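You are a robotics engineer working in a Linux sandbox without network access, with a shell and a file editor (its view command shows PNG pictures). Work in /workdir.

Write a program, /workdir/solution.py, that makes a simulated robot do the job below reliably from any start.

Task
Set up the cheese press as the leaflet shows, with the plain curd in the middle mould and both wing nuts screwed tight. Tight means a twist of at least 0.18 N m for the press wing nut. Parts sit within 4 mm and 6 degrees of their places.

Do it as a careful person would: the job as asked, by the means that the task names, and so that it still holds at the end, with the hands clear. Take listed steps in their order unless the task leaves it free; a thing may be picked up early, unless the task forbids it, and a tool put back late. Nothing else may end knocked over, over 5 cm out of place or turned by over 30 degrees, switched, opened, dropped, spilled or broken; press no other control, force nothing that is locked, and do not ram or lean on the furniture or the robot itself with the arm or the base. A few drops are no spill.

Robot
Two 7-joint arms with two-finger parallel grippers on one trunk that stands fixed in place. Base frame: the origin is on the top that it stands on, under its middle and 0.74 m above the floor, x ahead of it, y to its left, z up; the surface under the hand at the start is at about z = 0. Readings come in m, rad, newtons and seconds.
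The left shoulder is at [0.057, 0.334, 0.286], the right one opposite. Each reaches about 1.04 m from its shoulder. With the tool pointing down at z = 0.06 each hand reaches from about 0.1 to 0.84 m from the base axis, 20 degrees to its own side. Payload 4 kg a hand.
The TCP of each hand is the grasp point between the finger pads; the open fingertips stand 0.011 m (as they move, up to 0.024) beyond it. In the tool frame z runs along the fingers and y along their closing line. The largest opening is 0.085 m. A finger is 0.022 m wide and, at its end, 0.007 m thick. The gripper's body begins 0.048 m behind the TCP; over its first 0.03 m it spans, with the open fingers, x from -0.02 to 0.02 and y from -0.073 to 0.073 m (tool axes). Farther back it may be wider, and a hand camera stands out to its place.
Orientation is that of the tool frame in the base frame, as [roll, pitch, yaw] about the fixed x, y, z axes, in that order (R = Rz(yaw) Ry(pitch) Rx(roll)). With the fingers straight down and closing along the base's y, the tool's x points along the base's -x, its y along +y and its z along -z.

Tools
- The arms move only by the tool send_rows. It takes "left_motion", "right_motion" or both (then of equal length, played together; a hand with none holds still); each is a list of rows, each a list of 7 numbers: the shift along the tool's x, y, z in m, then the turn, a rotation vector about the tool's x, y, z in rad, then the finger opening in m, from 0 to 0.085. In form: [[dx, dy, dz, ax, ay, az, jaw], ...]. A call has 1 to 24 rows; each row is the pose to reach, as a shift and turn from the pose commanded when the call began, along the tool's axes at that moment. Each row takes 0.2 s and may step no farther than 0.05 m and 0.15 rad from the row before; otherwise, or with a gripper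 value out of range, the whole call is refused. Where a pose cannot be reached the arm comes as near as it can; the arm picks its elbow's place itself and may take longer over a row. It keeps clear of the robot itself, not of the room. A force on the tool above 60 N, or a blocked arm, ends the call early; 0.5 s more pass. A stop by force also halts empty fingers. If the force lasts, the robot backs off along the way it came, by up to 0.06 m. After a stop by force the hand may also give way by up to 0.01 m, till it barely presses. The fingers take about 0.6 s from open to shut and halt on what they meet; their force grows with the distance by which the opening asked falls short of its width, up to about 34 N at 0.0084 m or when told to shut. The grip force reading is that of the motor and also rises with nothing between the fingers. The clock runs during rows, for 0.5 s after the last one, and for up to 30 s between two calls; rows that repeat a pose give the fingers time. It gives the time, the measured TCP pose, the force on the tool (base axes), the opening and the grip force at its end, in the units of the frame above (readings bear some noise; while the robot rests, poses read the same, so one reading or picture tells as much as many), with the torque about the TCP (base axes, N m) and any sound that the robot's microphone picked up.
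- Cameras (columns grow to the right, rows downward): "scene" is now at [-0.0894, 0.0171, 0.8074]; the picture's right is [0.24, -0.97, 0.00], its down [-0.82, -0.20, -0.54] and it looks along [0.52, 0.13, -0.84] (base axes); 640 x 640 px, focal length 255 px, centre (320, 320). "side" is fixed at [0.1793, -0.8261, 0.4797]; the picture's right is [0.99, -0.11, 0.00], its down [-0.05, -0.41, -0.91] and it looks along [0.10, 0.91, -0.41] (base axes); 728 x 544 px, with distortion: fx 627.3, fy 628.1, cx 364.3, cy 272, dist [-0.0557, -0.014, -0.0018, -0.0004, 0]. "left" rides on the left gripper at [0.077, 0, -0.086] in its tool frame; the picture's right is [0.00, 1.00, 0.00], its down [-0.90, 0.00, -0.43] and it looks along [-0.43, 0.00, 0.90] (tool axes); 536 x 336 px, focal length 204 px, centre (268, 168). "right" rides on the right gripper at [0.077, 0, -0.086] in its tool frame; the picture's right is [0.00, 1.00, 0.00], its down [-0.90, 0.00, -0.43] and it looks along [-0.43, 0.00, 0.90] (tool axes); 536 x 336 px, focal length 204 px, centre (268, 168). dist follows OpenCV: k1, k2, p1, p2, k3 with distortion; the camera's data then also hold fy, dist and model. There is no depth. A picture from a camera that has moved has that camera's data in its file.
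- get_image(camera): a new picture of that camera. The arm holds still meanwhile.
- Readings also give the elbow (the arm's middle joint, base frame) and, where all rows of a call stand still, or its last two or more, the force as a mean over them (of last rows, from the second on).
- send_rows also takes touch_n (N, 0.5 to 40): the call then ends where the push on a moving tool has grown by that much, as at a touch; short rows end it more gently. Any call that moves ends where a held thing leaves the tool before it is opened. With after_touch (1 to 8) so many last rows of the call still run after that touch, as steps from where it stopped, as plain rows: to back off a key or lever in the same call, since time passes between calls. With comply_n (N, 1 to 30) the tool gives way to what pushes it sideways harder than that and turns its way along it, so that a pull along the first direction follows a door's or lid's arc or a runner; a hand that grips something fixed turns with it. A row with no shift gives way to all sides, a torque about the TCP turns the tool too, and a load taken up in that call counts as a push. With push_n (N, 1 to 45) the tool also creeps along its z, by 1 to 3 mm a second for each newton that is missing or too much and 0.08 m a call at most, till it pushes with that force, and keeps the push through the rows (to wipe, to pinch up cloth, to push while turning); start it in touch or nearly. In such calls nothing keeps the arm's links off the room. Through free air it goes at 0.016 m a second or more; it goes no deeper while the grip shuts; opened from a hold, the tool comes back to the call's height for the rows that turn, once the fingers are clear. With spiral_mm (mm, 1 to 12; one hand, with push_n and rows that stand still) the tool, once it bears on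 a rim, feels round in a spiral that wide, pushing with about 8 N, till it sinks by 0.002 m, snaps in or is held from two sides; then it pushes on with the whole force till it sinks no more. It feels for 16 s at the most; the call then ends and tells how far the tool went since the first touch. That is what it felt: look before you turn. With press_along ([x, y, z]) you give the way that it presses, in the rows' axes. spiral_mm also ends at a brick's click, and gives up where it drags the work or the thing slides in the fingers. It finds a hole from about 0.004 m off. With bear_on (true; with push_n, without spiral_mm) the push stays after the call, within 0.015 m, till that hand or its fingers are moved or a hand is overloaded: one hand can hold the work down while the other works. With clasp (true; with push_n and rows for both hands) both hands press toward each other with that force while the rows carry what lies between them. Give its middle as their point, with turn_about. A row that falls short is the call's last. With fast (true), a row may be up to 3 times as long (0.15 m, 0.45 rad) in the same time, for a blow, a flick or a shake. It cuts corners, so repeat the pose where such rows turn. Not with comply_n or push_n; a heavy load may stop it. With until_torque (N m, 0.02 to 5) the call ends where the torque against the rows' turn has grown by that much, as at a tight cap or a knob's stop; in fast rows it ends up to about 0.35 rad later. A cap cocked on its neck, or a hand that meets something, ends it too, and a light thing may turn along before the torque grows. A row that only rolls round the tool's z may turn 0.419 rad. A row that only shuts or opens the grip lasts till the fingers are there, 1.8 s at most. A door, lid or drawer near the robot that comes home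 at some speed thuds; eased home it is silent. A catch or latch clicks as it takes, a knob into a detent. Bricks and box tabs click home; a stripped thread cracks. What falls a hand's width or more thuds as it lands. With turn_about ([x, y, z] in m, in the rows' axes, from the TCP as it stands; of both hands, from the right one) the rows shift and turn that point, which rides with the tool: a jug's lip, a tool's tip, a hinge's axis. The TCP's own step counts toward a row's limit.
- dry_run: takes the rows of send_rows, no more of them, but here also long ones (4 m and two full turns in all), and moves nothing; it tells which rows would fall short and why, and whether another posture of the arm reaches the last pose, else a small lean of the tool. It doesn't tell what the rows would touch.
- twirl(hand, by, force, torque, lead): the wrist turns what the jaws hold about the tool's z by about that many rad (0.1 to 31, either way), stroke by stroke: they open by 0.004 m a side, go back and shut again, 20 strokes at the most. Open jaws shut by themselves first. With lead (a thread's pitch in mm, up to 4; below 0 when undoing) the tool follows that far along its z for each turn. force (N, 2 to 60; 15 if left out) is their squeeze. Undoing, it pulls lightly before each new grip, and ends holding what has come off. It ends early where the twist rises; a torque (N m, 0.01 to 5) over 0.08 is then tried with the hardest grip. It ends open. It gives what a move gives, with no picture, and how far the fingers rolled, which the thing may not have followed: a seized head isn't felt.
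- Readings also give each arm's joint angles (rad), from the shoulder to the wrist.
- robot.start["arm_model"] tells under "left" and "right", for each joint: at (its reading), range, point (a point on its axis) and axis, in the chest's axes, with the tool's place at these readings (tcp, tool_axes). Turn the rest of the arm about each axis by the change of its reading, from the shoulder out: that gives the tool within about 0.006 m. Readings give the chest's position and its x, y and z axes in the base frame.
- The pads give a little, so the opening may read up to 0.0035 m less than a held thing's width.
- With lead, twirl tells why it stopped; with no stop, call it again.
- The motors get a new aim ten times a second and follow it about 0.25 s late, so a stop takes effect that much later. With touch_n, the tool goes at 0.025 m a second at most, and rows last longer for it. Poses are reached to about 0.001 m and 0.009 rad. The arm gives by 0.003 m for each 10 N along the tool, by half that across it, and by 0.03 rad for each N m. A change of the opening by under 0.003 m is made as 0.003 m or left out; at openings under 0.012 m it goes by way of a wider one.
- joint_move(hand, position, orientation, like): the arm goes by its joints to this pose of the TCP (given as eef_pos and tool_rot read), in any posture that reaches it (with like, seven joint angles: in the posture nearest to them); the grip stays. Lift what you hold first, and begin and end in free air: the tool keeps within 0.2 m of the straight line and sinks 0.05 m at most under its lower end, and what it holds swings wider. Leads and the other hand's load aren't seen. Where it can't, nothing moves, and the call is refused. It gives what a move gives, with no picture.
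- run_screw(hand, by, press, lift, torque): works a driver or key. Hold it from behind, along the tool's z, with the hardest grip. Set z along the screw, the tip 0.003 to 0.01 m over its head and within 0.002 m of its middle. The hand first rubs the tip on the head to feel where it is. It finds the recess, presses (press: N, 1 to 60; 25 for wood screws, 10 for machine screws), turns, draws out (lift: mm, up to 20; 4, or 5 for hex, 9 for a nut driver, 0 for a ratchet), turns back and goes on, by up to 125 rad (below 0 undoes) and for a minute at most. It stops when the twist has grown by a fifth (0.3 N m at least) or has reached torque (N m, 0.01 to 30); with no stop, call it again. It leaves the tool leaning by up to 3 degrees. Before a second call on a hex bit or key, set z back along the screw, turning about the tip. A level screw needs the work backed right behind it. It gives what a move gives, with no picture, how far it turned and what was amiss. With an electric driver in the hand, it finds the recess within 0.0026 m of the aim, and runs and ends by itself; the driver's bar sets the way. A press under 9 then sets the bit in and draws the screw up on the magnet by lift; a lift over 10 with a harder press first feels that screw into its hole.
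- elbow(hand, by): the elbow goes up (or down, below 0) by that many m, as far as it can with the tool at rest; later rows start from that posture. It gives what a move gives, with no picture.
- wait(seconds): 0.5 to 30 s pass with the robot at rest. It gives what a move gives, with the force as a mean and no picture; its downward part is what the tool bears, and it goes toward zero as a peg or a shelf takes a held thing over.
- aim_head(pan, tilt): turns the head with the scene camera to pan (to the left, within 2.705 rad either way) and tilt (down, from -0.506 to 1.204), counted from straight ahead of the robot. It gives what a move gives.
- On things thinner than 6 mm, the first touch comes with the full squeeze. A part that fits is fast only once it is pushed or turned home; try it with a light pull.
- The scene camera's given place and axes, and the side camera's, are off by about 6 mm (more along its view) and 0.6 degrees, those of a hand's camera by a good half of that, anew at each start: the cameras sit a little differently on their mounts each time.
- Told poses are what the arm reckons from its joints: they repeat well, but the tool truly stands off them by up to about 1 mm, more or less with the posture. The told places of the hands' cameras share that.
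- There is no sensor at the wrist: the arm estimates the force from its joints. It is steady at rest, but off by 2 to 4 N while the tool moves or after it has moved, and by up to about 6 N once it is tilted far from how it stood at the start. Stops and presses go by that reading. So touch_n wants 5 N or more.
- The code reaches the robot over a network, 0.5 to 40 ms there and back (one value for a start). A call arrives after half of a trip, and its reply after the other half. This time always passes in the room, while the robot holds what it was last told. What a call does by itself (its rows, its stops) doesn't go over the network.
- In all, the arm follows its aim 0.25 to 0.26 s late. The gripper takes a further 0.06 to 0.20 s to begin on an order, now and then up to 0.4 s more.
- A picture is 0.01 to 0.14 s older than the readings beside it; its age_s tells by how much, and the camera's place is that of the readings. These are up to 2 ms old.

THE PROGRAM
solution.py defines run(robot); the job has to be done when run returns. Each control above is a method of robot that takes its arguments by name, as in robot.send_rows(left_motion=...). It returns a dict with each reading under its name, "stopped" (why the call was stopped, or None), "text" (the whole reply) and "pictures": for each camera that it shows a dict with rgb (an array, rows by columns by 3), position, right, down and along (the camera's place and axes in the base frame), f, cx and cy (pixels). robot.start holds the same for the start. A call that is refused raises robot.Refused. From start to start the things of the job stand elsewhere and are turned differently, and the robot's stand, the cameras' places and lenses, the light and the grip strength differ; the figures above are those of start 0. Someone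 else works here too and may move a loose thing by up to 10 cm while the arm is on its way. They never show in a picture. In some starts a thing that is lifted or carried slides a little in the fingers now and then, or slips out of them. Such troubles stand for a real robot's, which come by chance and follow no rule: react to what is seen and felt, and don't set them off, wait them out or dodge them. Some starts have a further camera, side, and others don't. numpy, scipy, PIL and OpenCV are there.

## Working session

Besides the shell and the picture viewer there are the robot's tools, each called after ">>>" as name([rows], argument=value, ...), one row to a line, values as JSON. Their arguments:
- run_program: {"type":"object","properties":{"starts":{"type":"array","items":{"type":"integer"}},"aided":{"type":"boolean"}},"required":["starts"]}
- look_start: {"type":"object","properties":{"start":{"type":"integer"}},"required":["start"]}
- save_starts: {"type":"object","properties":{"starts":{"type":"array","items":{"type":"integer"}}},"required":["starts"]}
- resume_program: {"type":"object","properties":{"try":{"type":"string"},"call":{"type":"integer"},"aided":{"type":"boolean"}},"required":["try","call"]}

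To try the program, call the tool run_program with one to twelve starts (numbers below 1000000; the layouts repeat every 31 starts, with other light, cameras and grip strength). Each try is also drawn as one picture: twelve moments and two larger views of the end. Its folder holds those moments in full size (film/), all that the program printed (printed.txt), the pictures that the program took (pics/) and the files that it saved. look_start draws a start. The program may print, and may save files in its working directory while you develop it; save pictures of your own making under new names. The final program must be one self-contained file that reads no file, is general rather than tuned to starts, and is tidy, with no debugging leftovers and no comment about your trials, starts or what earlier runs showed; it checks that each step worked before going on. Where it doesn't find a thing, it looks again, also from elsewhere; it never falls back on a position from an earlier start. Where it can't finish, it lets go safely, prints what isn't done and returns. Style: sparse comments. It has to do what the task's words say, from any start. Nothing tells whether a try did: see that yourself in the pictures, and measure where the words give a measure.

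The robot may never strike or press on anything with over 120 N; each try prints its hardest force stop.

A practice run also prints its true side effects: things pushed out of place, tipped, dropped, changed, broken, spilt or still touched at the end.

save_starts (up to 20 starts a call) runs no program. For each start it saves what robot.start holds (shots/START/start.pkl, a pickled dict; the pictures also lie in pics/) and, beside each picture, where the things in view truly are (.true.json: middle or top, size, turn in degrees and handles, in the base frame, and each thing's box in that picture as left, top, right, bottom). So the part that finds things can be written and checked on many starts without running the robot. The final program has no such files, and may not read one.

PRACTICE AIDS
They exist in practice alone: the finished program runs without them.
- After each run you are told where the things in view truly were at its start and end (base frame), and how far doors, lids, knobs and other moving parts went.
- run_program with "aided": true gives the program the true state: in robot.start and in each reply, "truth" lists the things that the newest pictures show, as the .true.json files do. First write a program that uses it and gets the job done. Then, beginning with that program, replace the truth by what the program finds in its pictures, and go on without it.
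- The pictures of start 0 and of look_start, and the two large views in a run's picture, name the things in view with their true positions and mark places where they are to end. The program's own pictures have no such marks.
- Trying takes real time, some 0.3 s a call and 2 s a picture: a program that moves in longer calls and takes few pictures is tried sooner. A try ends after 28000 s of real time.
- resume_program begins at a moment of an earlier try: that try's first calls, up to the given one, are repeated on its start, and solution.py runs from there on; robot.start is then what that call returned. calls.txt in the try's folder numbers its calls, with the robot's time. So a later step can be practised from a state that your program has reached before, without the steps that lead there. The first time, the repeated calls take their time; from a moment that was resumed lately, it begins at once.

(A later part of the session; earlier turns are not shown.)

```bash
cd /workdir && sed -n 500,695p dev/p6_job.py
```

```text
        self.failed.pop()
        thing.misses, arm.taken_at = 0, arm.tool
        if self.over_press(thing.middle):
            self.draw_out(arm)
        else:
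            try:
                arm.go(arm.aim + up * 0.025, step=0.015)
            except Slip:
                if not arm.grips():  # a light grip can pass for a slip
                    raise

    def approach(self, arm, thing, tool):
        self.failed.append((arm, tool))
        return self.inspect(arm, thing, tool)

    def pick(self, arm, thing, held_at):
        width = HOLDS[thing.kind][0] * MM
        seen = self.approach(arm, thing, thing.pose * held_at)
        before, now = (self.strain(arm, t.pose * held_at, opening(width), [seen]) for t in (thing, seen))
        if seen.kind is not thing.kind or seen.pose.tilt > FALLEN or now > before + 4:
            self.failed.pop()
            raise Trouble(f'the {thing.kind.name} lies otherwise than it seemed')
        self.take(arm, seen, held_at, width)

    def shift(self, thing, neighbours=True):
        """Stands a fallen part up, or gets one that is hard to take to a free place."""
        for looked in (False, True):
            cost, arm, (tool, last), width = self.plan_shift(thing)
            kind, fallen = thing.kind, thing.pose.tilt > FALLEN
            awkward = cost > 28 + 12 * fallen and (cost > 60 or thing.drags <= thing.misses)
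            if awkward and kind.long:
                return self.drag(thing)
            if awkward and fallen and thing.drags < 4:
                if looked:
                    return self.push(thing)
                _, arm, (tool, _) = self.plan_push(thing)
                tool = tool + (thing.middle - tool.p) * (1, 1, 0)
            elif cost > 60:
                break
            elif looked:
                self.failed.append((arm, tool))
                self.travel(arm, tool + Z * 0.06, OPEN)
                self.take(arm, thing, thing.pose.inv * tool, width)
                return self.set_down(arm, last)
            thing = self.approach(arm, thing, tool)
            self.failed.pop()
            if thing.kind is not kind or (thing.pose.tilt > FALLEN) != fallen:
                return None
        thing.misses += 1
        close = [t for t in self.loose if t is not thing and t.distance(thing.pose(thing.shape.corners)) < 0.025]
        if neighbours and close and thing.score > 0.3:
            return self.shift(close[thing.misses % len(close)], False)
        self.loose.remove(thing)
        raise Trouble(f'the {thing.kind.name} is out of reach')

    def drag(self, thing):
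        """Presses the shut fingers on a long part that they can't get round, and slides it to where it has more room."""
        tools = [upright_tool(thing.middle, thing.middle[2] + 0.015, yaw, 0) for yaw in SPINS]
        _, arm, (tool,) = self.best([(self.strain(arm, tool, 0, [thing]), arm, (tool,)) for arm in self.arms for tool in tools])
        thing = self.approach(arm, thing, tool)
        tool = upright_tool(thing.middle, thing.middle[2], tool.yaw + np.pi, 0)
        shift = max((way * length for way in Cylinder.ring(16) for length in (0.025, 0.045, 0.07)), key=lambda s: self.gain(thing, s))
        thing.drags += 1
        self.travel(arm, tool + Z * 0.045, 0)
        if arm.blocked(tool + Z * -0.008, 0.012):
            start = arm.tool
            with contextlib.suppress(Short):
                arm.send(arm.way(arm.aim, arm.aim + shift, 0.004, 1), push_n=min(16, 5 + 3 * thing.drags))
            thing.pose = thing.pose + (arm.tool.p - start.p) * (1, 1, 0)
            note('  dragged', shift / MM, (arm.tool.p - start.p) / MM, arm.force, 'from z %.1f' % ((start.p[2] - tip(0)) / MM))  #D
        arm.rise(0.04)

    def push(self, thing):
        """Pushes a small part that the fingers can't get round away from what it lies against."""
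        cost, arm, (tool, last) = self.plan_push(thing)
        note('  push', arm.name, 'cost %.1f' % cost, tool.p / MM, last.p / MM)  #D
        thing.drags += 1
        self.failed.append((arm, tool))
        if cost < 60:
            self.travel(arm, tool + Z * (thing.kind.height + 0.015), 0.006)
            if not arm.blocked(tool, 0.015):
                arm.blocked(last, 0.015)
                thing.pose = thing.pose + (arm.tool.p - tool.p) * (1, 1, 0) * PUSH / (PUSH + 0.005)
                arm.go(arm.aim + unit(tool.p - last.p) * 0.004)
            note('  pushed', (arm.tool.p - last.p) / MM)  #D
            arm.rise(0.04)

    def set_down(self, arm, tool):
        thing = arm.held
        self.travel(arm, tool + Z * 0.03)
        arm.feel(tool + Z * -0.002, 0.012, 6)
        thing.pose = arm.tool * arm.grip
        self.let_go(arm)
        if thing.pose.tilt < FALLEN:
            thing.pose.R = turn_onto(thing.pose.R[:, 2], Z) @ thing.pose.R
        arm.go(arm.aim + Z * 0.05, step=0.015)
        note('  set down', thing.middle)  #D

    def let_go(self, arm):
        arm.held = None
        arm.set_jaw(arm.width + 0.011)

    def over_press(self, point, width=0.035):
        return np.all(np.abs(self.foot.pose.inv(point)[:2]) < (0.145, width))

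    def draw_out(self, arm):
        """Lifts the held part clear of the rods with little force; where it is fast, it is left there."""
        bottom = (arm.tool * arm.grip)(arm.held.shape.corners)[:, 2].min()
        target = arm.aim + Z * max(0.012, self.foot.pose.p[2] + (ROD_TOP + 8) * MM - bottom)
        for _ in range(4):
            arm.feel(target, 0.025, 8)
            if arm.tool.p[2] > target.p[2] - 0.003:
                return
            if arm.held.kind is not NUT:
                arm.wriggle(arm.aim, -0.004, MM, 8)
        arm.held.pose = arm.tool * arm.grip
        self.let_go(arm)
        raise Trouble('a part is stuck on the press')

    # ------------------------------------------------------------ putting in place

    def measure_grip(self, arm, grip, views, bumped):
        """Measures how the part sits in the fingers; returns whether the last view shows that it has slid from grip."""
        kind, shape, views, pads = arm.held.kind, arm.held.shape, [v.in_hand() for v in views], grip.inv(Z * 0.014)
        if not arm.grips():
            raise Slip(f'the {kind.name} is not in the fingers')
        kept = fit(shape, grip, views, (0.7, 0.15, 0.5), (0.2, 0.5 if kind.long else 1.5, 0.2), about=pads)
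        angles = np.arange(-6, 7) * (1.5 if kind.long else 3) * DEG if kind not in CURDS else [0]
        sink, slides, a = -arm.tool.R[2], lattice(15, 1), support(shape, kept, views[-1:])
        if a > 0.35:  # left alone, a part only slides downward
            slides = slides[(bumped | (slides[:, 0] > -2.5 * MM)) & (kind.long | (np.abs(slides[:, 1]) < 3.5 * MM))]
        slid = search(shape, [grip.turned(a * Y, Z * 0.014) for a in angles], views[-1:], slides @ [sink, np.cross(Y, sink), Y])[0][1]
        slid = fit(shape, slid, views[-1:], (1.5, 0.15, 1.5), (0.2, 0.5 if kind in CURDS else 3, 0.2), about=pads)
        b = support(shape, slid, views[-1:])
        note('  in hand %.2f %.2f' % (a, b), *[np.r_[(p(pads) - grip(pads)) / MM, turn_of(p.R @ grip.R.T)[1] / DEG] for p in (kept, slid)], 'w %.1f' % (arm.width / MM))  #D
        arm.grip = slid if b > (1 if kind.long or kind in (MOULD, WASHER) else 1.15) * a + 0.04 else kept
        held_well = a > 0.45 and np.abs(arm.grip(shape.corners) - grip(shape.corners)).max() < 5 * MM and ends_show(kind, arm.grip, views)
        if kind.long and self.regrips < 3 and not held_well:
            self.regrips += 1
            raise Trouble(f'the {kind.name} has slid in the fingers')
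        return arm.grip is slid

    def sight(self, arm, seat, views):
        """The seat, as this hand's camera finds it from close by."""
        base, shape = seat.base, seat.base.shape
        if seat.on_rod:
            rods = [part for s in (1, -1) if s * seat.offset[0] >= 0 for part in rod_end(s)]
            shape = Shape(rods + (FOOT.shape.solids[:1] if seat.kind.long else []), gap=1)
        screens = [[(t.shape, t.pose) for t in self.fitted if t is not base] + [(arm.held.shape, v.tool * arm.grip)] for v in views]
        if not seat.on_rod:
            shifts = lattice(7, 0.7)
            merits = sum(scores(shape, base.pose, [v], shifts, 0, s, most=200) for v, s in zip(views, screens))
            note('  coarse', shifts[merits.argmax()] / MM, '%.2f' % (merits.max() / merits[np.linalg.norm(shifts, axis=1) < 1.6 * MM].max()))  #D
            if merits.max() > 1.08 * merits[np.linalg.norm(shifts, axis=1) < 1.6 * MM].max():
                base.pose = base.pose + shifts[merits.argmax()]

        def moved(x):
            return nudge(base.pose, np.r_[x[:3], 0, 0, x[3]], seat.offset)
        x = solve(lambda x: [(v, shape, v.pose.inv * moved(x), s, True) for v, s in zip(views, screens)],
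                  (MM, MM, 0.5 * MM, (0.1 if seat.kind.long else 0.001) * DEG), (3, 2, 1.5, 1.25))
        note('  seat', x[:3] / MM, '%.2f' % (x[3] / DEG), 'support', np.array([support(shape, moved(x), [v], s) for v, s in zip(views, screens)]))  #D
        for v in views: snap('seat ' + seat.kind.name, [v], [(arm.held.shape, v.tool * arm.grip), (shape, moved(x))])  #D
        if max((support(shape, moved(x), [v], s) for v, s in zip(views[:-1], screens)), default=1) < 0.3:
            raise Trouble(f'the {base.kind.name} is not where it was')
        if base.kind is MOULD and base.misses < 2 and np.linalg.norm((moved(x).p - base.seat.pose().p)[:2]) > 4.5 * MM:
            base.misses += 1
            raise Trouble('a mould is off its boss')
        return seat.pose(moved(x))

    def line_up(self, arm, seat, spun, bumped):
        """Looks at the seat and the held part from beside and over it; returns the part's goal."""
        kind, grip, views, since = seat.kind, arm.grip, [], 0
        planned = grip
        hover = seat.pose() * spun * grip.inv + Z * (seat.depth + 0.012)
        away = unit(-hover.R[:, 0] * (1, 1, 0)) * (0.055 if kind.long else 0.048)
        asides = [hover + turn(a * DEG * Z) @ away + Z * 0.006 for a in ((80, -80) if kind.long else (30, -30, 70, -70, 100, -100))]
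        asides = [p for p in asides if arm.ease(p) > 0 and self.clearance(self.outline(arm, p), [arm.held]) > 0.006]
        for pose in asides[:2] + [hover]:
            self.travel(arm, pose + Z * max(0, (pose * planned).p[2] - (pose * arm.grip).p[2]))
            views.append(arm.look())
            if self.measure_grip(arm, grip, views[since:], bumped and len(views) == 1):
                grip, since = arm.grip, len(views) - 1
        return self.sight(arm, seat, views) * spun

    def enter(self, arm, seat, tool, lowest, attempt):
        """Lowers the held part into the seat's mouth; returns whether it went in."""
        marks = arm.grip(np.array([[s * ROD_X * MM * seat.kind.long, 0, 0] for s in (1, -1)]))
        arm.settle(tool + Z * (seat.depth + 0.003), marks, 0.35 * MM)
        if seat.kind is NUT:
            return self.start_thread(arm, tool + Z * seat.depth)
        inside = tool + Z * max(lowest, seat.depth - 0.008)
        for _ in range(2):
            touched = arm.feel(inside, 0.006, 6)
            note('  enter', touched, (arm.tool.p - tool.p) / MM, 'depth %.1f release %.1f' % (seat.depth / MM, lowest / MM), arm.force)  #D
            if not touched or arm.tool.p[2] - inside.p[2] < 2.5 * MM:
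                return True
```

```bash
cd /workdir && cat dev/p5_arm.py dev/p15_grip.py
```

```text
# ---------------------------------------------------------------- the arms

SHOULDER, UPPER_ARM, FOREARM, WRIST = np.array([0.06, 0.33, 0.2858]), 0.4208, 0.3143, 0.3095
LIMITS = np.array([3.054, 2.2, 3.054, 2.53, 3.054, 2.04, 3.054])
TIGHT = 0.3


def down(yaw, lean=0.0):
    """Fingers down. At yaw 0 the camera is on the robot's side; a lean brings it over the fingertips."""
    return turn(yaw * Z) @ turn(lean * Y) @ np.diag([-1.0, 1, -1])


def between(a, b, shares, laps=0):
    """Poses on the straight way from a to b, with whole extra laps about the upright."""
    q = Rotation.from_matrix(b.R @ a.R.T).as_quat()
    twist = wrap(2 * np.arctan2(q[2], q[3])) + 2 * np.pi * laps
    swing = turn_of(turn(-twist * Z) @ b.R @ a.R.T)
    return [Pose(a.p + t * (b.p - a.p), turn(t * twist * Z) @ turn(t * swing) @ a.R) for t in shares]


class Arm:
    def __init__(self, robot, name):
        self.robot, self.name, self.side = robot, name, 1 if name == 'left' else -1
        self.shoulder = SHOULDER * (1, self.side, 1)
        self.home = Pose((0.33, 0.56 * self.side, 0.34), down(80 * DEG * self.side))
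        self.mount, self.white, self.jaw, self.aim = CAMERA, np.zeros(3), OPEN, Pose()
        self.held = self.grip = self.taken_at = None
        self.read(robot.start)

    def read(self, reply):
        def value(key):
            return np.array(reply[f'{self.name}_{key}'], float)
        self.tool = Pose(value('eef_pos'), Rotation.from_euler('xyz', value('tool_rot')).as_matrix())
        self.force, self.torque, self.joints = value('force'), value('ft_torque'), value('joint angles')
        self.width, self.squeeze, self.elbow = float(value('grip_width')), float(value('finger_force')), value('elbow')
        # The arm rests within half a step of what it was told, so the aim is kept unless the reading rules it out.
        off, twist = self.aim.p - self.tool.p, turn_of(self.aim.R @ self.tool.R.T)
        known = np.linalg.norm(off) < 2.5 * MM and np.linalg.norm(twist) < DEG
        self.aim = self.tool.turned(known * twist.clip(-0.3 * DEG, 0.3 * DEG)) + known * off.clip(-0.55 * MM, 0.55 * MM)
        return reply.get('stopped')

    def posture(self, tool, swivel=0.3):
        """Joint angles for a tool pose, with the elbow up and a little outward."""
        v = tool(-WRIST * Z) - self.shoulder
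        span, u = np.linalg.norm(v).clip(0.15, UPPER_ARM + FOREARM - 1e-4), unit(v)
        up = turn(-self.side * swivel * u) @ unit(Z - u[2] * u)
        along = (UPPER_ARM ** 2 - FOREARM ** 2 + span ** 2) / (2 * span * UPPER_ARM)
        upper, hinge = along * u + np.sqrt(1 - along ** 2) * up, np.cross(up, u)
        frame = np.stack([np.cross(hinge, upper), hinge, upper], 1)
        bend = np.arccos((span ** 2 - UPPER_ARM ** 2 - FOREARM ** 2) / (2 * UPPER_ARM * FOREARM))
        wrist = (frame @ turn(bend * Y)).T @ tool.R @ np.diag([-1.0, -1, 1])
        first, last = (Rotation.from_matrix(m).as_euler('ZYZ') for m in (frame, wrist))
        return np.r_[first, bend, last] * (-self.side, 1, self.side, 1, self.side, 1, self.side)

    def ease(self, tool):
        """The least angle that a joint has left before its stop or before the arm is straight."""
        q = self.posture(tool)
        return min((LIMITS - np.abs(q) - (0, 0, 0, -0.1, 0, 0, 0.4)).min(), q[3] - 0.35, q[5] - 0.1)

    def laps(self, a, b, roll):
        """The way round from a to b that keeps the last joint, now at roll, within its range."""
        def worst(laps):
            q = np.unwrap([self.posture(p)[6] for p in between(a, b, np.linspace(0, 1, 9), laps)])
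            return abs(q[-1] + 2 * np.pi * np.round((roll - q[0]) / (2 * np.pi)))
        return min((0, 1, -1), key=worst)

    def way(self, a, b, step, turn_step, laps=0, gentle=False):
        fine = between(a, b, (0, 0.1), laps)
        size = max(np.linalg.norm(b.p - a.p) / step, 10 * np.linalg.norm(turn_of(fine[1].R @ fine[0].R.T)) / turn_step)
        if not gentle or size < 1:
            count = max(1, int(np.ceil(size)))
            return between(a, b, np.arange(1, count + 1) / count, laps)
        steps = np.r_[0.3, 0.65, np.ones(max(0, int(np.ceil(size - 1.9)))), 0.65, 0.3]
        return between(a, b, np.cumsum(steps) / steps.sum(), laps)

    def rows(self, poses, start, jaw):
        return {f'{self.name}_motion': [[*(start.inv * p).p.tolist(), *turn_of(start.R.T @ p.R).tolist(), float(jaw)] for p in poses]}

    def send(self, poses, jaw=None, **options):
        """Returns whether a touch or a twist that was asked for ended the call."""
        self.jaw = self.jaw if jaw is None else float(np.clip(jaw, 0, OPEN))
        try:
            reply = self.robot.send_rows(**self.rows(poses, self.aim, self.jaw), **options)
        except self.robot.Refused as refusal:
            raise Trouble(refusal)
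        self.aim = poses[-1]
        stopped = self.read(reply)
        if stopped and 'asked' not in stopped: note('   stop', stopped[:150], self.force, self.torque)  #D
        if stopped and not (options and 'asked' in stopped or 'spiral_mm' in options and 'sank' in stopped):
            raise (Slip if 'left the tool' in stopped else Trouble)(stopped)
        if not stopped and (np.linalg.norm(self.tool.p - poses[-1].p) > 0.012 or np.linalg.norm(self.tool.R - poses[-1].R) > 0.1):
            note('   short', (self.tool.p - poses[-1].p) / MM, turn_of(self.tool.R @ poses[-1].R.T) / DEG, poses[-1].p, self.joints)  #D
            raise Short(f'the {self.name} hand fell short')
        return bool(stopped)

    def follow(self, poses, jaw=None, **options):
        return any(self.send(poses[k:k + 22], jaw, **options) for k in range(0, len(poses), 22))

    def go(self, target, jaw=None, step=0.045, laps=0):
        self.follow(self.way(self.aim, target, step, 0.14, laps, True), jaw)

    def rise(self, height):
        """Goes up; where the robot itself or the arm's length is in the way, by a step toward the middle of the table."""
        top = self.aim.p[2] + height
        for _ in range(2):
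            with contextlib.suppress(Short):
                return self.go(self.aim + Z * (top - self.aim.p[2]))
            self.feel(self.aim + 0.045 * unit((0.42 * X - self.aim.p) * (1, 0.5, 0)))
        self.go(self.aim + Z * (top - self.aim.p[2]))

    def roll(self, angle, step, about=None, **options):
        """Turns clockwise, seen from above."""
        angles = np.linspace(0, angle, int(np.ceil(abs(angle) / step)) + 1)[1:]
        return self.follow([self.aim * Pose(R=turn(a * Z)) if about is None else self.aim.turned(-a * Z, about) for a in angles], **options)

    def stroke(self, left, free):
        """Turns what it grips clockwise; returns how far, and whether it got tight.

        The twist reads differently after each move, so the thing must also stand fast several times running."""
        total, stalls, twist = 0.0, 0, 0.0
        while left > 0.05 or stalls:
            before, asked = self.tool, 0.06 if stalls else left
            stopped = self.roll(asked, 0.14, until_torque=TIGHT)
            angle = asked / 2 - wrap(self.tool.yaw - before.yaw + asked / 2)
            total, left, stalls = total + angle, left - max(angle, 0.02), (stalls + 1) * (stopped and angle < 0.035)
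            twist = max(twist, self.twist() - free) if stalls else 0.0
            if stopped or stalls or asked < 0.1: note('      roll', stopped, '%.2f twist %.2f' % (angle, twist))  #D
            if stalls >= (4 if twist > TIGHT else 9):
                return total, True
        return total, False

    def settle(self, target, points, within):
        """Comes at the target anew from above until the points (tool frame) stand right, seen from above."""
        self.go(target)
        for k in range(14):
            if np.linalg.norm((self.tool(points) - target(points))[:, :2], axis=1).max() < within * (1 + k / 10):
                break
            away = turn(k * 2.4 * Z) @ (2.5 * MM, 0, 2 * MM)
            self.send([target.turned(10 * away * (1, 1, (-1) ** k)) + away, target])
        note('   settle', k, (self.tool(points) - target(points)).ravel() / MM)  #D

    def feel(self, target, speed=0.02, force=7):
        """Moves until it touches something; returns whether it did."""
        return self.follow(self.way(self.aim, target, speed * 0.2, 0.03), touch_n=force)

    def blocked(self, target, speed=0.02):
        """Like feel, but the touch has to show twice, since setting off can pass for one."""
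        return self.feel(target, speed) and self.feel(target, speed)

    def held_down(self):
        """Whether what the fingers grip stands up to a light pull."""
        start = self.tool
        if self.feel(start + Z * 0.008, 0.005, 7) and self.force[2] > -4:
            self.feel(self.aim + Z * 0.005, 0.005, 6)
        note('  pulled', (self.tool.p - start.p) / MM, self.force)  #D
        return self.tool.p[2] < start.p[2] + 0.0018

    def wriggle(self, start, depth, radius, force=12):
        """Goes down from the start in small circles, so that an edge can't stay caught on a step."""
        self.follow([start + radius * (k < 20) * turn(k * np.pi / 3 * Z)[:, 0] + -depth * k / 20 * Z for k in range(21)], touch_n=force)

    def set_jaw(self, jaw):
        self.send([self.aim], jaw)

    def grasp(self, jaw):
        try:
            self.set_jaw(jaw)
        except Slip:
            self.set_jaw(jaw)

    def grasp_softly(self, width):
        """Closes on soft food just far enough to bear it; returns whether it does."""
        for short in (3, 3.8, 4.6, 5.4, 6.4):
            self.grasp(width - short * MM)
            if self.steady(lambda: self.squeeze, 5) > 1.1:
                return True
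            self.grasp(width + 0.008)
        return False

    def reaches(self, stops):
        poses, roll = [self.aim], self.joints[6]
        for stop in stops:
            poses += self.way(poses[-1], stop, 0.25, 0.9, self.laps(poses[-1], stop, roll))
            roll = self.posture(stop)[6]
        try:
            reply = self.robot.dry_run(**self.rows(poses[1:25], self.aim, self.jaw))
        except self.robot.Refused:
            note('  dry refused')  #D
            return False
        if reply.get(f'{self.name} hand would fall short'): note('  dry', reply['text'][:260])  #D
        return not reply.get(f'{self.name} hand would fall short')

    @property
    def wound_up(self):
        wrist = unit(self.tool(-WRIST * Z) - self.shoulder)
        outward = self.side * unit(np.cross(Z, wrist)) @ (self.elbow - self.shoulder)
        return self.joints[1] < 0 or self.joints[5] < 0 or outward < -0.08 or abs(self.joints[0]) > 2.2

    def unwind(self, tool):
        """Goes by its joints to the usual posture; only high above the work."""
        try:
            self.read(self.robot.joint_move(hand=self.name, position=tool.p.tolist(), like=self.posture(tool).tolist(),
                                            orientation=Rotation.from_matrix(tool.R).as_euler('xyz').tolist()))
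        except self.robot.Refused:
            self.go(tool, laps=self.laps(self.tool, tool, self.joints[6]))

    def steady(self, reading, count):
        values = []
        for _ in range(count):
            self.read(self.robot.wait(seconds=0.5))
            values.append(reading())
        note('     steady', np.array(values))  #D
        return np.median(values)

    def twist(self):
        """The torque that resists a clockwise turn."""
        return self.steady(lambda: self.torque[2], 3)

    def grips(self):
        return self.width > 1.5 * MM and (self.squeeze > 1 or self.steady(lambda: self.squeeze, 4) > 0.3)

    def look(self):
        self.read(self.robot.wait(seconds=0.5))
        picture = self.robot.get_image(camera=self.name)['pictures'][self.name]
        picture['n'] = count_picture()  #D
        return View(picture, self.tool, min(self.width, OPEN), self.mount, self.white)


# ---------------------------------------------------------------- the gripper (tool frame)

OPEN = 0.085
CAMERA = Pose((0.0767, 0, -0.086), turn(-0.44481 * Y) @ turn(90 * DEG * Z))


def tip(jaw):
    """How far the fingertips stand beyond the TCP."""
    return np.sqrt(0.055 ** 2 - (jaw / 2 - 0.0062) ** 2) - 0.0305


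def pad(jaw, side, grow=0.0):
    y, z = jaw / 2 / MM, tip(jaw) / MM
    return box(-11 - grow, 11 + grow, side * (y + 0.3 - grow), side * (y + 6.7 + grow), z - 37.5, z + grow)


def linkage(jaw):
    y, z = jaw / 2 / MM, tip(jaw) / MM
    bodies = [box(-19, 19, -22, 22, -70, -50)]
    for s in (1, -1):
        bodies += [Prism([(-8, s * a, b) for a, b in ((y + 6, z - 3), (y + 14, z - 15), (y + 18, z - 40), (y + 6, z - 40))], (16, 0, 0)),
                   Prism([(-20, s * a, b) for a, b in ((y + 1, z - 39), (y + 31, z - 39), (y / 3 + 59, -78), (6, -78))], (40, 0, 0))]
    return bodies


def gripper_outline(jaw):
    return [b.corners for b in linkage(jaw) + [pad(jaw, 1, 1), pad(jaw, -1, 1), box(-40, 40, -60, 60, -80, -70)]]


@functools.lru_cache(maxsize=40)
def gripper_points(jaw):
    """Points all over the hand and wrist, for keeping them clear of things."""
    bodies = linkage(jaw) + [pad(jaw, 1, 0.3), pad(jaw, -1, 0.3), box(62, 92, -14, 14, -104, -73), box(30, 75, -12, 12, -125, -88),
                             box(30, 72, -46, 46, -165, -128)]
    points = [part[0] for body in bodies for part in body.edges(5 * MM)] + [body.corners for body in bodies]
    rings = [Cylinder.ring(28) * (0.04 if z > -0.09 else 0.05) + z * Z for z in np.arange(-0.075, -0.36, -0.012)]
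    return np.vstack(points + rings)
```

```bash
cd /workdir && cat dev/p4_find.py dev/p3_parts.py
```

```text
# ---------------------------------------------------------------- finding the parts

CELL, CORNER, CELLS = 0.002, np.array([-0.08, -0.72]), (720, 350)
HEIGHTS = np.array([0, 4, 8, 13, 18]) * MM


class Thing:
    def __init__(self, kind, pose, score=0.0):
        self.kind, self.shape, self.pose, self.score = kind, kind.shape, pose, score
        self.inspected, self.misses, self.drags, self.seat = False, 0, 0, None

    @property
    def middle(self):
        return self.pose(self.shape.middle)

    def distance(self, points):
        local = self.pose.inv(points)
        local = local[np.all(np.abs(local - self.shape.middle) < self.shape.size / 2 + 0.03, 1)]
        return min(-depth_in(s, local).max() for s in self.shape.solids) if len(local) else 0.03

    def enters(self, other, margin):
        return any(np.mean(a.shape.holds((a.pose.inv * b.pose)(b.shape.core), margin)) > 0.25 for a, b in ((self, other), (other, self)))

    def overlaps(self, other):
        reach = max(0.016, *(0.4 * min(t.shape.size[:2]) for t in (self, other)))
        return self.enters(other, 2 * MM) or np.linalg.norm((self.middle - other.middle)[:2]) < reach


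def board_white(views):
    """The tint of the green board, by which a camera's colour cast is taken out."""
    tints = np.vstack([(v.tint + v.white)[v.free > 0][::7] for v in views])
    white = np.array([-0.17, -0.15, 0])
    for reach in (0.14, 0.1, 0.07, 0.05):
        white = np.median(tints[np.linalg.norm(tints[:, :2] - white[:2], axis=1) < reach], 0)
    return white


def likeness(tints, tint):
    spread = 0.06 + 0.13 * np.linalg.norm(tint[:2])
    return np.exp(-0.5 * np.sum(((tints - tint) / (spread, spread, 0.7)) ** 2, -1)).astype(np.float32)


def chart(views, images, z):
    """The images laid on the level z and blended, each counting most right under its camera."""
    xs, ys = (CORNER[i] + CELL * np.arange(CELLS[1 - i], dtype=np.float32) for i in (0, 1))
    total, weight = 0, 1e-7
    for view, image in zip(views, images):
        lens = np.array([[view.f, 0, view.centre[0]], [0, view.f, view.centre[1]], [0, 0, 1]])
        H = lens @ view.pose.R.T @ np.stack([CELL * Y, CELL * X, np.r_[CORNER, z] - view.pose.p], 1)
        laid, free = (cv2.warpPerspective(m.astype(np.float32), H, CELLS, flags=cv2.INTER_LINEAR | cv2.WARP_INVERSE_MAP)
                      for m in (image, view.free))
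        x, y, height = view.pose.p - z * Z
        w = (free > 0.99) * (1 + ((xs[:, None] - x) ** 2 + (ys - y) ** 2) / height ** 2) ** -4 / height ** 2
        total, weight = total + w * laid, weight + w
    return (total / (weight + 0.02)).astype(np.float32)


def footprint(shape, yaw):
    """A filter that likes the shape's colour under it and not round it."""
    half = int(np.hypot(*shape.size[:2]) / 2 / CELL) + 6
    ticks = np.arange(-half, half + 1) * CELL
    points = np.stack(np.broadcast_arrays(ticks[:, None], ticks, 0), -1) @ turn(yaw * Z)
    under = np.any([shape.holds(points + z * Z) for z in (1 * MM, 3 * MM)], 0).astype(np.uint8)
    near, far = (cv2.dilate(under, np.ones((n, n))) for n in (5, 11))
    return (under / under.sum() - 0.7 * (far - near) / (far - near).sum()).astype(np.float32)


def cells_of(points):
    return ((points[..., 1::-1] - CORNER[::-1]) / CELL).round().astype(np.int32)


def lookup(plan, points):
    j, i = cells_of(points).clip(0, np.array(CELLS) - 1).T
    return plan[i, j]


class Room:
    """What stays as it is: the table, the board, the leaflet behind it, the cloth and the robot's own stands."""

    def __init__(self, views):
        green = chart(views, [likeness(v.tint, np.zeros(3)) for v in views], BOARD_TOP) > 0.3
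        green = cv2.morphologyEx(green.astype(np.uint8), cv2.MORPH_OPEN, np.ones((5, 5)))
        _, labels, stats, _ = cv2.connectedComponentsWithStats(green)
        large = np.flatnonzero(stats[1:, cv2.CC_STAT_AREA] > 1500) + 1
        if not len(large):
            raise Trouble('the board is not in sight')
        outline = cv2.boxPoints(cv2.minAreaRect(cv2.findNonZero(np.isin(labels, large).astype(np.uint8))))
        outline = np.c_[outline[:, ::-1] * CELL + CORNER, np.zeros(4)]
        self.board, self.back = Prism(outline / MM, Z * BOARD_TOP / MM), np.sort(outline[:, 0])[2:].mean()
        middle = outline[:, 1].mean() / MM
        self.leaflet = Prism([(self.back / MM + x, middle - 230, z) for x, z in ((8, 0), (200, 0), (200, 280), (140, 280))], Y * 460)
        self.foot, self.stands = None, [Cylinder(50, 0, 300), Cylinder(48, 0, 300, 60, 330), Cylinder(48, 0, 300, 60, -330)]
        red = chart(views, [v.tint[..., 0] - v.tint[..., 2].clip(-9, 0) * 0.1 + v.tint[..., 1].clip(-9, 0) > 0.6 for v in views], 0.02) > 0.5
        cloth = cv2.morphologyEx(red.astype(np.uint8), cv2.MORPH_CLOSE, np.ones((5, 5)))
        cloth = cv2.morphologyEx(cloth, cv2.MORPH_OPEN, cv2.getStructuringElement(cv2.MORPH_ELLIPSE, (25, 25)))
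        self.off_cloth = (cv2.distanceTransform(1 - cloth, cv2.DIST_L2, 3).clip(0, 99) - cv2.distanceTransform(cloth, cv2.DIST_L2, 3)) * CELL
        bare = cv2.fillConvexPoly(np.ones_like(cloth), cells_of(outline), 0)
        self.open = ((self.off_cloth > 0.008) & (cv2.distanceTransform(bare, cv2.DIST_L2, 3) * CELL < 0.21)).astype(np.uint8)
        (j0, i0), (j1, _) = cells_of(np.array([[self.back / MM - 4, middle + y] for y in (-240, 240)]) * MM)
        self.open[i0:, j0:j1] = 0
        self.spots = [np.array([self.back - x, middle * MM + y, BOARD_TOP]) for x in (0.065, 0.11, 0.155) for y in np.arange(-7, 8) * 0.05]
        for stand in self.stands:
            cv2.circle(self.open, cells_of(stand.axis).tolist(), int((stand.r + 0.008) / CELL), 0, -1)

    def level(self, points):
        """The height of the table, the board or the foot of the press under the points."""
        flat = points * (1, 1, 0)
        on_foot = self.foot is not None and depth_in(FOOT.shape.solids[0], self.foot.pose.inv(flat + Z * 0.02)) > 0
        return BOARD_TOP * (depth_in(self.board, flat + Z * BOARD_TOP / 2) > 0) + FOOT_TOP * MM * on_foot

    def distance(self, points):
        cloth = np.maximum(lookup(self.off_cloth, points) + 0.4 * (points[:, 2] - 0.03).clip(0), points[:, 2] - 0.11)
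        low = points[points[:, 2] < BOARD_TOP - MM, :2]
        beside = (low @ self.board.normals[:4, :2].T - self.board.offsets[:4]).max(1).min(initial=1)
        return min(cloth.min(), beside, *(-depth_in(body, points).max() for body in [self.leaflet] + self.stands))


def seeds(kind, views, others, room):
    """Places and yaws where the pictures' colours hint at a part of this kind."""
    small_steel = kind in SMALL_STEEL
    images = [v.glitter if small_steel else likeness(v.tint, kind.tint) for v in views]
    hints = chart(views, images, BOARD_TOP + min(kind.height * (0.5 if small_steel else 1), 0.043 if kind.round else 0.024))
    for other in others:
        corners = other.pose(other.shape.corners)
        hull = cv2.convexHull(cells_of(corners))
        cv2.polylines(cv2.fillConvexPoly(hints, hull, 0), [hull], True, 0, 5)
    hints *= room.open
    yaws = np.arange(0, 180, 4) * DEG if kind.long else [0.0]
    maps = np.stack([cv2.filter2D(hints, -1, footprint(WASHER.shape if small_steel else kind.shape, a)) for a in yaws])
    best, found = cv2.GaussianBlur(maps.max(0), (0, 0), 1), []
    while len(found) < (8 if small_steel else kind.count + 2 + 2 * kind.round) and best.max() > 0.015:
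        i, j = np.unravel_index(best.argmax(), best.shape)
        found.append((np.r_[CORNER + CELL * np.array([i, j]), 0], yaws[maps[:, i, j].argmax()]))
        cv2.circle(best, (int(j), int(i)), int(0.5 * max(kind.shape.size[0], 0.035) / CELL), 0, -1)
    return found


def standing(kind, yaw):
    if kind.long:
        return [turn((yaw + a * DEG) * Z) for a in (-3, -1.5, 0, 1.5, 3)]
    return [turn((yaw + a * DEG) * Z) for a in range(0, 1 if kind.round else 180, 15)]


def leaning(kind, yaw):
    if kind.long:
        return [turn(yaw * Z) @ turn(a * DEG * axis) for axis, size in ((X, 20), (Y, 3), (Y, 7), (Y, 11)) for a in (size, -size)]
    return [turn(18 * DEG * axis) @ R for axis in Cylinder.ring(6 if kind.round else 4) for R in standing(kind, yaw)]


def lying(kind, yaw):
    return [turn(a * DEG * Z) @ turn(tilt * DEG * X) @ turn(spin * DEG * Z) for tilt, spin in kind.falls
            for a in range(0, 1 if tilt == 180 else 180 if kind.two_way else 360, 20)]


def judge(kind, pose, views, screens=()):
    """How well edges and colours agree with a part at this pose."""
    tints, glitter = [], []
    for view in views:
        points = pose(kind.shape.core)
        for other, where in screens:
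            points = points[~other.hides(where.inv(points), where.inv(view.pose.p))]
        cells = view.cells(view.project(points[view.sees(points)]))
        tints, glitter = tints + list(view.tint[cells]), glitter + list(view.glitter[cells])
    if len(tints) < 25:
        return 0.0
    colour = likeness(np.array(tints), kind.tint).mean() + 0.1 * (kind is WASHER)
    if kind in SMALL_STEEL:
        colour = (colour + 0.3) * min(1, np.mean(glitter) / 0.38) ** 3
    return support(kind.looks(pose), pose, views, screens) * colour ** 0.5


def ends_show(kind, pose, views, screens=()):
    """Whether a long part matches better at this pose than a little farther along itself."""
    at, *beside = scores(kind.shape, pose, views, np.outer([0, 0.007, -0.007], pose.R[:, 0]), 0, screens, most=400)
    return not kind.long or at > max(beside) + 0.035


def merit(thing, views, screens, room):
    """Ranks rival readings of one place by how well they match and by how much they explain."""
    kind, shape, pose = thing.kind, thing.shape, thing.pose
    if kind not in SMALL_STEEL:
        return thing.score * sum(v.edges(shape, v.pose.inv * pose, screens)[3].sum() for v in views) ** 0.6
    corners = pose(shape.corners)
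    gap = corners[:, 2].min() - np.median(room.level(corners))
    detail = sum((v.response(0)[:, v.silhouette(shape, pose, 1) & (v.free > 0)].max(0) / 255 - 0.3).clip(0).sum() for v in views)
    return support(kind.looks(pose), pose, views, screens) * detail ** 0.6 / np.hypot(1, gap / (7 * MM))


def lookalikes(kind):
    return SMALL_STEEL if kind in SMALL_STEEL else (kind,)


def nearest(views, spot):
    return sorted((v for v in views if v.sees(spot)), key=lambda v: np.linalg.norm(v.pose.p - spot))[:4]


def locate(kinds, place, yaw, views, room, reach=9, screens=(), heights=HEIGHTS):
    """The kind and the pose, standing, leaning or lying near this place, that explain most in the pictures."""
    spot = np.r_[place[:2], max(0.02, place[2])]
    views, found = nearest(views, spot), [(0, Thing(kinds[0], Pose(spot)))]
    if not views:
        return found[0][1]
    step = np.linalg.norm(views[0].pose.p - spot) / views[0].f * 1.6 / MM
    shifts = np.vstack([lattice(reach, step) + (z - max(heights)) * Z for z in heights])

    def rival(kind, pose, bonus, twist):
        pose = fit(kind.shape, pose, views, 3, (twist, twist, 6), (2, 1.5, 1.25), screens)
        thing = Thing(kind, pose, bonus * judge(kind, pose, views, screens))
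        return merit(thing, views, screens, room) * (bonus if kind in SMALL_STEEL else 1), thing, bonus, twist
    ways = (standing, 1.1, 0.3), (leaning, 1 if kinds[0].long else 0.93, 6), (lying, 1, 6)
    for kind, (turns, *rating) in itertools.product(kinds, ways):
        shape = kind.shape
        poses = [Pose(np.r_[(place - R @ shape.middle)[:2], max(heights) - (shape.corners @ R.T)[:, 2].min()], R) for R in turns(kind, yaw)]
        best = search(kind.looks(poses[0]), poses, views, shifts, 1, screens) if poses else []
        found += [rival(kind, pose, *rating) for _, pose in best[:2 + (kind in SMALL_STEEL)]]
    _, thing, *rating = max(found, key=lambda f: f[0])
    if rating and thing.kind.long:  # it looks much the same when shifted along itself
        along = thing.pose.R[:, 0]
        poses = [thing.pose + along * 0.033 * k for k in (-4, -3, -2, -1, 0, 1, 2, 3, 4)]
        found += [rival(thing.kind, pose, *rating) for _, pose in search(thing.shape, poses, views, lattice(17, 1, [along]), 1, screens)[:2]]
    return max(found, key=lambda f: f[0])[1]


def detect(wanted, views, others, room):
    """Looks for the wanted kinds (one entry a piece) clear of the other things; the large ones come first."""
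    wanted, found = list(wanted), []
    for group in ([FOOT], [PAN, PLATE, WOOD_BAR, RED_BAR], [MOULD, *CURDS, FOLLOWER, WASHER], [SPRING]):
        views = [v.apart_from(others + found) for v in views] if SPRING in group else views
        hopes = [locate(lookalikes(kind), place, yaw, views, room) for kind in group if kind in wanted
                 for place, yaw in seeds(kind, views, others + found, room)]
        for thing in sorted(hopes, key=lambda t: -t.score):
            sure = thing.score > {WASHER: 0.17, SPRING: 0.25, NUT: 0.25}.get(thing.kind, 0.36) and lookup(room.open, thing.middle)
            if sure and thing.kind in wanted and not any(thing.overlaps(t) for t in others + found):
                wanted.remove(thing.kind)
                found.append(thing)
    return found


def retrace(lost, views, others, room):
    """Looks for a part round the place where it left the fingers, also on top of other things."""
    kind, place = lost.kind, lost.middle * (1, 1, 0)
    column = np.vstack([lattice(60, 20) + place + z * Z for z in np.arange(0.01, 0.17, 0.02)])
    others = [t for t in others if t.distance(column) < 0.029]
    top = max([BOARD_TOP] + [t.pose(t.shape.solids[0].corners)[:, 2].max() for t in others])
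    screens, heights = [(t.shape, t.pose) for t in others], np.arange(0, top + 0.012, 0.005)
    hopes = [locate([kind], place + shift, lost.pose.yaw + angle * DEG, views, room, 14, screens, heights)
             for shift in lattice(28, 28) for angle in (range(-32, 33, 8) if kind.long else [0])]
    hopes = [t for t in hopes if t.score > 0.42]
    hopes = [t for t in hopes if not any(t.overlaps(o) if o.shape is t.shape else t.enters(o, -4 * MM) for o in others)]
    return sorted(hopes, key=lambda t: t.score)[-1:]


def calibrate(views, foot):
    """A hand camera's mount, from the finger pads and the foot in its pictures."""
    pads = [Shape([pad(views[0].jaw, side)], gap=1) for side in (1, -1)]
    rough = [View(v.picture, Pose(), v.jaw, CAMERA) for v in views]
    shifts = lattice(10, 1, (X, Y, Z))
    mount = CAMERA + -shifts[sum(scores(p, Pose(), rough, shifts, 1, masked=False) for p in pads).argmax()]
    for view in views:
        view.set_mount(mount)
    foot = locate([FOOT], foot.p, foot.yaw, views, None, 15).pose
    foot = Pose(foot.p, turn(foot.yaw * Z))

    def sights(x):
        eye = nudge(mount.inv, x, np.zeros(3))
        moved = nudge(foot, np.r_[x[6:9], 0, 0, x[9]], np.zeros(3))
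        return ([(v, p, eye, (), False) for v in views for p in pads]
                + [(v, FOOT.shape, eye * v.tool.inv * moved + x[10 + 3 * k:13 + 3 * k], (), True) for k, v in enumerate(views)])
    sigma = [2 * MM] * 3 + [0.6 * DEG] * 3 + [4 * MM] * 3 + [DEG] + [0.08 * MM] * 3 * len(views)
    return nudge(mount.inv, solve(sights, sigma, (3, 2.5, 2, 1.5, 1.25)), np.zeros(3)).inv


# ---------------------------------------------------------------- the parts

ROD_X, ROD_TOP, THREAD_END, FOOT_TOP, BOSS_X = 128, 160.5, 134.5, 24, 66
BOARD_TOP, FALLEN = 0.008, 40 * DEG


def rod_holes(r, height):
    return [Cylinder(r, -1, height, s * ROD_X, weights=(0, 0, 2)) for s in (1, -1)]


def rod_end(side):
    return [Cylinder(4, ROD_TOP - 22, ROD_TOP - 0.7, side * ROD_X, weights=(0, 1, 1)),
            Cylinder(3.4, ROD_TOP - 0.7, ROD_TOP, side * ROD_X, weights=(0, 0, 2))]


def bar(width, height):
    return Shape([slab(290, width, 0, height, (0.3, 0.3, 1))], rod_holes(5.15, height))


def ring(outer, inner, height, weights, gap):
    return Shape([Cylinder(outer, 0, height, weights=weights)], [Cylinder(inner, -1, height, weights=(0, 0, 1))], gap)


def wing(side):
    outline = (6.5, 1), (17.2, 6.2), (18.6, 14.6), (16.1, 17.7), (11.6, 16.7), (6.5, 9.7)
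    return Prism([(side * x, -1.75, z) for x, z in outline], (0, 3.5, 0), (1, 0.5, 1))


class Kind:
    """A sort of part; falls are the tilts and spins (degrees) in which it can lie when it doesn't stand."""

    def __init__(self, name, count, shape, tint, falls=()):
        self.name, self.count, self.shape, self.tint, self.falls = name, count, shape, np.array(tint), falls
        self.height, self.long = shape.size[2], shape.size[0] > 0.1
        self.round = abs(shape.size[0] - shape.size[1]) < MM
        self.two_way = falls == ON_SIDE or name.endswith('bar')

    def looks(self, pose):
        """The shape to match with pictures: a spring that lies shows its coils rather than its outline."""
        return COILS if self is SPRING and pose.tilt > FALLEN else self.shape


STEEL = (0.18, 0.16, 0.3)
ON_SIDE = [(90, 0)]
CURD = Shape([Cylinder(21, 2.5, 24.4, weights=(0.5, 1, 1)), Cylinder(2, 0, 26, weights=(0, 0, 0))])
FOOT = Kind('foot', 1, Shape([slab(298.6, 98.6, 0, FOOT_TOP - 0.7, (0.3, 0.3, 1))]
                             + [Cylinder(4, FOOT_TOP, ROD_TOP, s * ROD_X, weights=(0.5, 0.3, 1)) for s in (1, -1)]),
            (0.21, 0.10, 0.1))
PAN = Kind('whey pan', 1, Shape([slab(210, 62, 0, 11, (0.3, 0.3, 1))]
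                                + [box(s * 105, s * 143, -15, 15, 0, 8, (0.3, 0.3, 1)) for s in (1, -1)],
                                [slab(205, 57, 4, 11, (0.2, 0, 0.3))] + rod_holes(5, 8)), STEEL)
PLATE = Kind('draining plate', 1, Shape([slab(200, 52.5, 0, 12, (0.3, 0.3, 1))]
                                        + [Cylinder(21.5, 12, 16, s * BOSS_X, weights=(0.5, 0, 0.5)) for s in (1, 0, -1)]),
             (-0.24, 0.52, 0.06))
MOULD = Kind('mould', 3, ring(26, 22.75, 43.1, (0.5, 1, 1), 2), (0.18, 0.09, 0.54), ON_SIDE)
CHILLI = Kind('chilli curd', 1, CURD, (0.51, -0.29, 0.28), ON_SIDE)
PLAIN = Kind('plain curd', 1, CURD, (0.26, -0.06, 0.4), ON_SIDE)
HERB = Kind('herb curd', 1, CURD, (0.12, -0.20, 0.38), ON_SIDE)
FOLLOWER = Kind('follower', 3, Shape([Cylinder(21.85, 0, 11.2, weights=(0.5, 1, 1)), Cylinder(9.75, 11.2, 31.3, weights=(0.3, 1, 1))]),
                (0.46, -0.31, 0.19), [(120, 0), (180, 0)])
WOOD_BAR = Kind('wooden bar', 1, bar(30, 14), (0.44, -0.26, 0.31))
RED_BAR = Kind('red bar', 1, bar(24, 8), (1.0, 0.14, 0.0))
SPRING = Kind('spring', 2, ring(8.05, 5.2, 24, (0.5, 1, 1), 1), STEEL, ON_SIDE)
COILS = Shape(SPRING.shape.solids + [Cylinder(8.05, z, z + 4, weights=(0.8, 0, 0.8)) for z in (2, 10, 18)], SPRING.shape.hollows, 1)
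WASHER = Kind('washer', 2, ring(12, 4.45, 2.6, (0.3, 0.3, 1), 1), (0.45, -0.69, -0.09), ON_SIDE)
NUT = Kind('wing nut', 2, Shape([Cylinder(7.2, 0, 10.7, weights=(0.5, 0.5, 1)), wing(1), wing(-1)],
                                [Cylinder(4.1, -1, 10.7, weights=(0, 0, 1))], 1), STEEL, [(90, 17), (90, -17), (132, 0)])
KINDS = [FOOT, PAN, PLATE, WOOD_BAR, RED_BAR, MOULD, CHILLI, PLAIN, HERB, FOLLOWER, WASHER, SPRING, NUT]

CURDS, SMALL_STEEL = (CHILLI, PLAIN, HERB), (SPRING, NUT)

# The width between the pads, then the ways to hold it, best first: the lean of the tool (degrees), the height of the
# fingertips over the part's underside and their distance from its middle toward the camera (mm).
HOLDS = {PAN: (62, [(25, 1.2, 15), (15, 1.2, 24)]),
         PLATE: (52.5, [(0, 6, 0), (15, 4.5, 0), (-15, 4.5, 0)]),
         MOULD: (52, [(15, 20, 0), (0, 22, 0), (-20, 20, 0), (30, 20, 0)]),
         FOLLOWER: (20, [(15, 15, 0), (0, 16, 0), (-20, 15, 0), (30, 15, 0)]),
         SPRING: (16.5, [(20, 7, 0), (0, 10.5, 0), (-20, 7, 0), (35, 6, 0)]),
         WASHER: (24, [(0, -1.5, 0), (15, -4, 0), (-15, -4, 0), (0, 0.6, 0)]),
         NUT: (15, [(0, 1.5, 0)])}
HOLDS.update({curd: (42, [(0, 13, 0), (15, 11, 0), (-15, 11, 0), (30, 9, 0)]) for curd in CURDS})
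HOLDS.update({kind: (width, [(lean, z, aside) for z in (low, 1.2) for lean, aside in ((15, 24), (30, 8), (0, 36))])
              for kind, width, low in ((WOOD_BAR, 30, -3), (RED_BAR, 24, -5))})

# For parts that are only moved or stood up: the width between the pads, the height of the grip and its places along the part.
SHIFT_HOLDS = {kind: (HOLDS[kind][0], kind.height / 2, [0]) for kind in HOLDS}
SHIFT_HOLDS.update({PAN: (62, 5.5, [0, 40, -40]), PLATE: (52.5, 8, [0, 35, -35, 70, -70]), RED_BAR: (24, 4, [0, 40, -40]),
                    WOOD_BAR: (30, 7, [0, 45, -45, 90, -90]), FOLLOWER: (44, 6, [0]), SPRING: (16.5, 16, [0]),
                    NUT: (3.5, 14.5, [18.5, -18.5])})
WING_TIPS = (39, 14, [0])
```

```bash
cd /workdir && sed -n 280,302p dev/p6_job.py; cat dev/x_dev.py; cat lg sh tr mk; ls runs | tail -15
```

```text
    def choose(self, seat):
        """The part to take next; while there is none, it looks the table over afresh and from more places."""
        kind, views = seat.kind, []
        for lookouts in (LOOKOUTS, MORE_LOOKOUTS):
            if any(t.kind is kind for t in self.loose) or views and self.candidates(kind):
                break
            views += [v for arm in self.arms for v in self.look_from(arm, lookouts)]
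            self.loose = [t for t in self.loose if (t.inspected or t.kind not in SMALL_STEEL)
                          and judge(t.kind, t.pose, nearest(views, t.middle), self.screens(t)) > 0.25]
            self.take_stock(views)
        if not self.candidates(kind):
            self.lost = Thing(kind, self.foot.pose * Pose((next(self.nooks), 0, 0.05)))
            self.upset = self.arms[0]
            raise Missing(f'no {kind.name} is in sight')
        return min(self.candidates(kind), key=lambda t: 2 * (t.kind is not kind) + (t.pose.tilt > FALLEN) + (t.score < 0.36)
                   + np.linalg.norm(t.middle - seat.pose().p) - 1.5 * self.over_press(t.middle))

    def inspect(self, arm, thing, tool):
        """Measures the part anew from above the tool pose that will take it."""
        bottom, top = np.sort(thing.pose(thing.shape.corners)[:, 2])[[0, -1]]
        views, screens = [self.single_out(thing, v) for v in self.look_closely(arm, tool, top)], self.screens(thing)
        floor = 0 if thing.kind.long else self.room.level(thing.middle + 0.025 * Cylinder.ring(8)).min()
        heights = HEIGHTS + max(bottom, floor) - 0.008 if max(bottom, floor) > 0.024 else HEIGHTS[HEIGHTS > floor - MM]


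import pickle, time, traceback, gzip
RESUME = None
np.set_printoptions(precision=2, suppress=True, linewidth=250)
_D = dict(n=0, snaps=[], log=None, calls=0, t=0)
def note(*a):
    if _D['log'] is None: _D['log'] = open('log.txt', 'w')
    print('%4d' % _D['calls'], *a, file=_D['log'], flush=True)
def count_picture():
    _D['n'] += 1
    return _D['n'] - 1
def _shape(s):
    for k in KINDS:
        if k.shape is s: return k.name
    return [(type(b).__name__, b.__dict__) for b in s.solids]
def snap(name, views, items):
    for v in views:
        _D['snaps'].append(dict(name=name, call=_D['calls'], n=v.picture['n'], tool=(v.tool.p, v.tool.R), cam=(v.pose.p, v.pose.R), jaw=v.jaw, white=v.white,
                                items=[(_shape(s), p.p, p.R) for s, p in items]))
def checkpoint(job, goal=None):
    th = lambda t: (t.kind.name, t.pose.p, t.pose.R, t.score)
    pp = lambda p: None if p is None else (p.p, p.R)
    room = {k: v for k, v in job.room.__dict__.items() if k in ('back', 'off_cloth', 'open', 'spots')}
    room['off_cloth'] = room['off_cloth'].astype(np.float16)
    bodies = dict(board=job.room.board.__dict__, leaflet=job.room.leaflet.__dict__, stands=[b.__dict__ for b in job.room.stands])
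    d = dict(loose=[th(t) for t in job.loose], fitted=[th(t) for t in job.fitted], room=room, bodies=bodies, goal=pp(goal), turners=[a.name for a in job.turners],
             arms=[(pp(a.mount), a.white, a.jaw, job.loose.index(a.held) if a.held else None, pp(a.grip)) for a in job.arms])
    gzip.open('state%d.pkl' % _D['calls'], 'wb').write(pickle.dumps(d))
def _mk(cls, dd):
    b = object.__new__(cls); b.__dict__.update(dd); return b
def restore(job, path=None):
    path = path or RESUME
    if not path: return False
    d = pickle.loads(gzip.open('/workdir/runs/' + path).read()); by = {k.name: k for k in KINDS}
    th = lambda t: Thing(by[t[0]], Pose(t[1], t[2]), t[3])
    job.loose, job.fitted = [th(t) for t in d['loose']], [th(t) for t in d['fitted']]
    job.foot = job.fitted[0]; job.room = _mk(Room, d['room']); job.room.off_cloth = job.room.off_cloth.astype(np.float32)
    job.room.foot = job.foot
    for t, (kind, base, *place) in zip(job.fitted[1:], STEPS): t.seat = Seat(kind, job.fitted[base], *place)
    job.room.board, job.room.leaflet = _mk(Prism, d['bodies']['board']), _mk(Prism, d['bodies']['leaflet'])
    job.room.stands = [_mk(Cylinder, b) for b in d['bodies']['stands']]
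    for a, (m, w, jaw, held, grip) in zip(job.arms, d['arms']):
        a.mount, a.white, a.jaw, a.held, a.grip = Pose(*m), w, jaw, None if held is None else job.loose[held], grip and Pose(*grip)
    job.room.__dict__.setdefault('spots', [np.array([job.room.back - x, job.foot.pose.p[1] + y, BOARD_TOP]) for x in (0.065, 0.11, 0.155) for y in np.arange(-7, 8) * 0.05]); job.turners = [job.arms[n == 'right'] for n in d.get('turners', [])]
    job.goal = d['goal'] and Pose(*d['goal'])
    _D['calls'] = int(path.split('state')[1].split('.')[0])
    return True
class _Spy:
    def __init__(s, r): s.r = r; s.start = r.start; s.Refused = r.Refused
    def __getattr__(s, k):
        def f(**kw):
            r = getattr(s.r, k)(**kw); _D['calls'] += 1
            _D['t'] = r.get('time_s', _D['t'])
            if r.get('sound') or r.get('sounds') or ' heard' in r.get('text', ''): note('   SOUND', r.get('sound') or r.get('sounds') or r['text'][r['text'].find('heard') - 30:][:140])
            return r
        return f
_run = run
def run(robot):
    try:
        _run(_Spy(robot))
    except SystemExit: pass
    except Exception:
        note(traceback.format_exc()); print(traceback.format_exc()[-300:])
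    finally:
        note('end t', _D['t']); pickle.dump(_D['snaps'], open('snaps.pkl', 'wb'))
#!/bin/bash
# lg start [from-pattern] [lines] [width]
f=$(ls -d /workdir/runs/*_start$1 | tail -1)/log.txt
sed -n "/${2:-== }/,\$p" $f | head -${3:-200} | cut -c1-${4:-170}
#!/bin/bash
# sh start from [n]
./lg $1 "$2" 400 400 | grep -vE "steady|there [0-9]|settle|stock|in hand|  seat " | sed -E 's/; the commanded pose is now the measured one//; s/\[\(0\.0.*//; s/np.float64//g; s/array//g; s/hand would fall short: row [0-9, ]*//; s/; another posture.*//; s/ +/ /g' | head -${3:-40} | cut -c1-135
#!/bin/bash
# tr RUN starts: troubles
r=$1; shift
for s in "$@"; do echo "--- $s"; grep -E "TROUBLE|SOUND|short|caught|spiral|pressed|dry |Error" runs/${r}_start$s/log.txt | sed -E 's/\[\(0.*//; s/stopped in //; s/; the commanded.*//' | cut -c1-130; done
#!/bin/bash
# mk [extra files]; env R=run/stateN.pkl resumes
cd /workdir; files=$(python -c "
import glob,os
print(' '.join(sorted(glob.glob('dev/p[0-9]*.py'),key=lambda f:float('0.'+os.path.basename(f)[1:].split('_')[0]))))")
cat $files "$@" > solution.py; [ -n "$R" ] && sed -i "s|^RESUME = None|RESUME = '$R'|" solution.py; python -m py_compile solution.py && wc -l solution.py
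041_start2065
041_start2070
042_start2053
043_start2045
043_start2070
043_start3008
043_start3009
043_start3010
043_start3013
043_start3015
043_start3017
043_start3018
043_start3019
043_start3022
043_start3024
```

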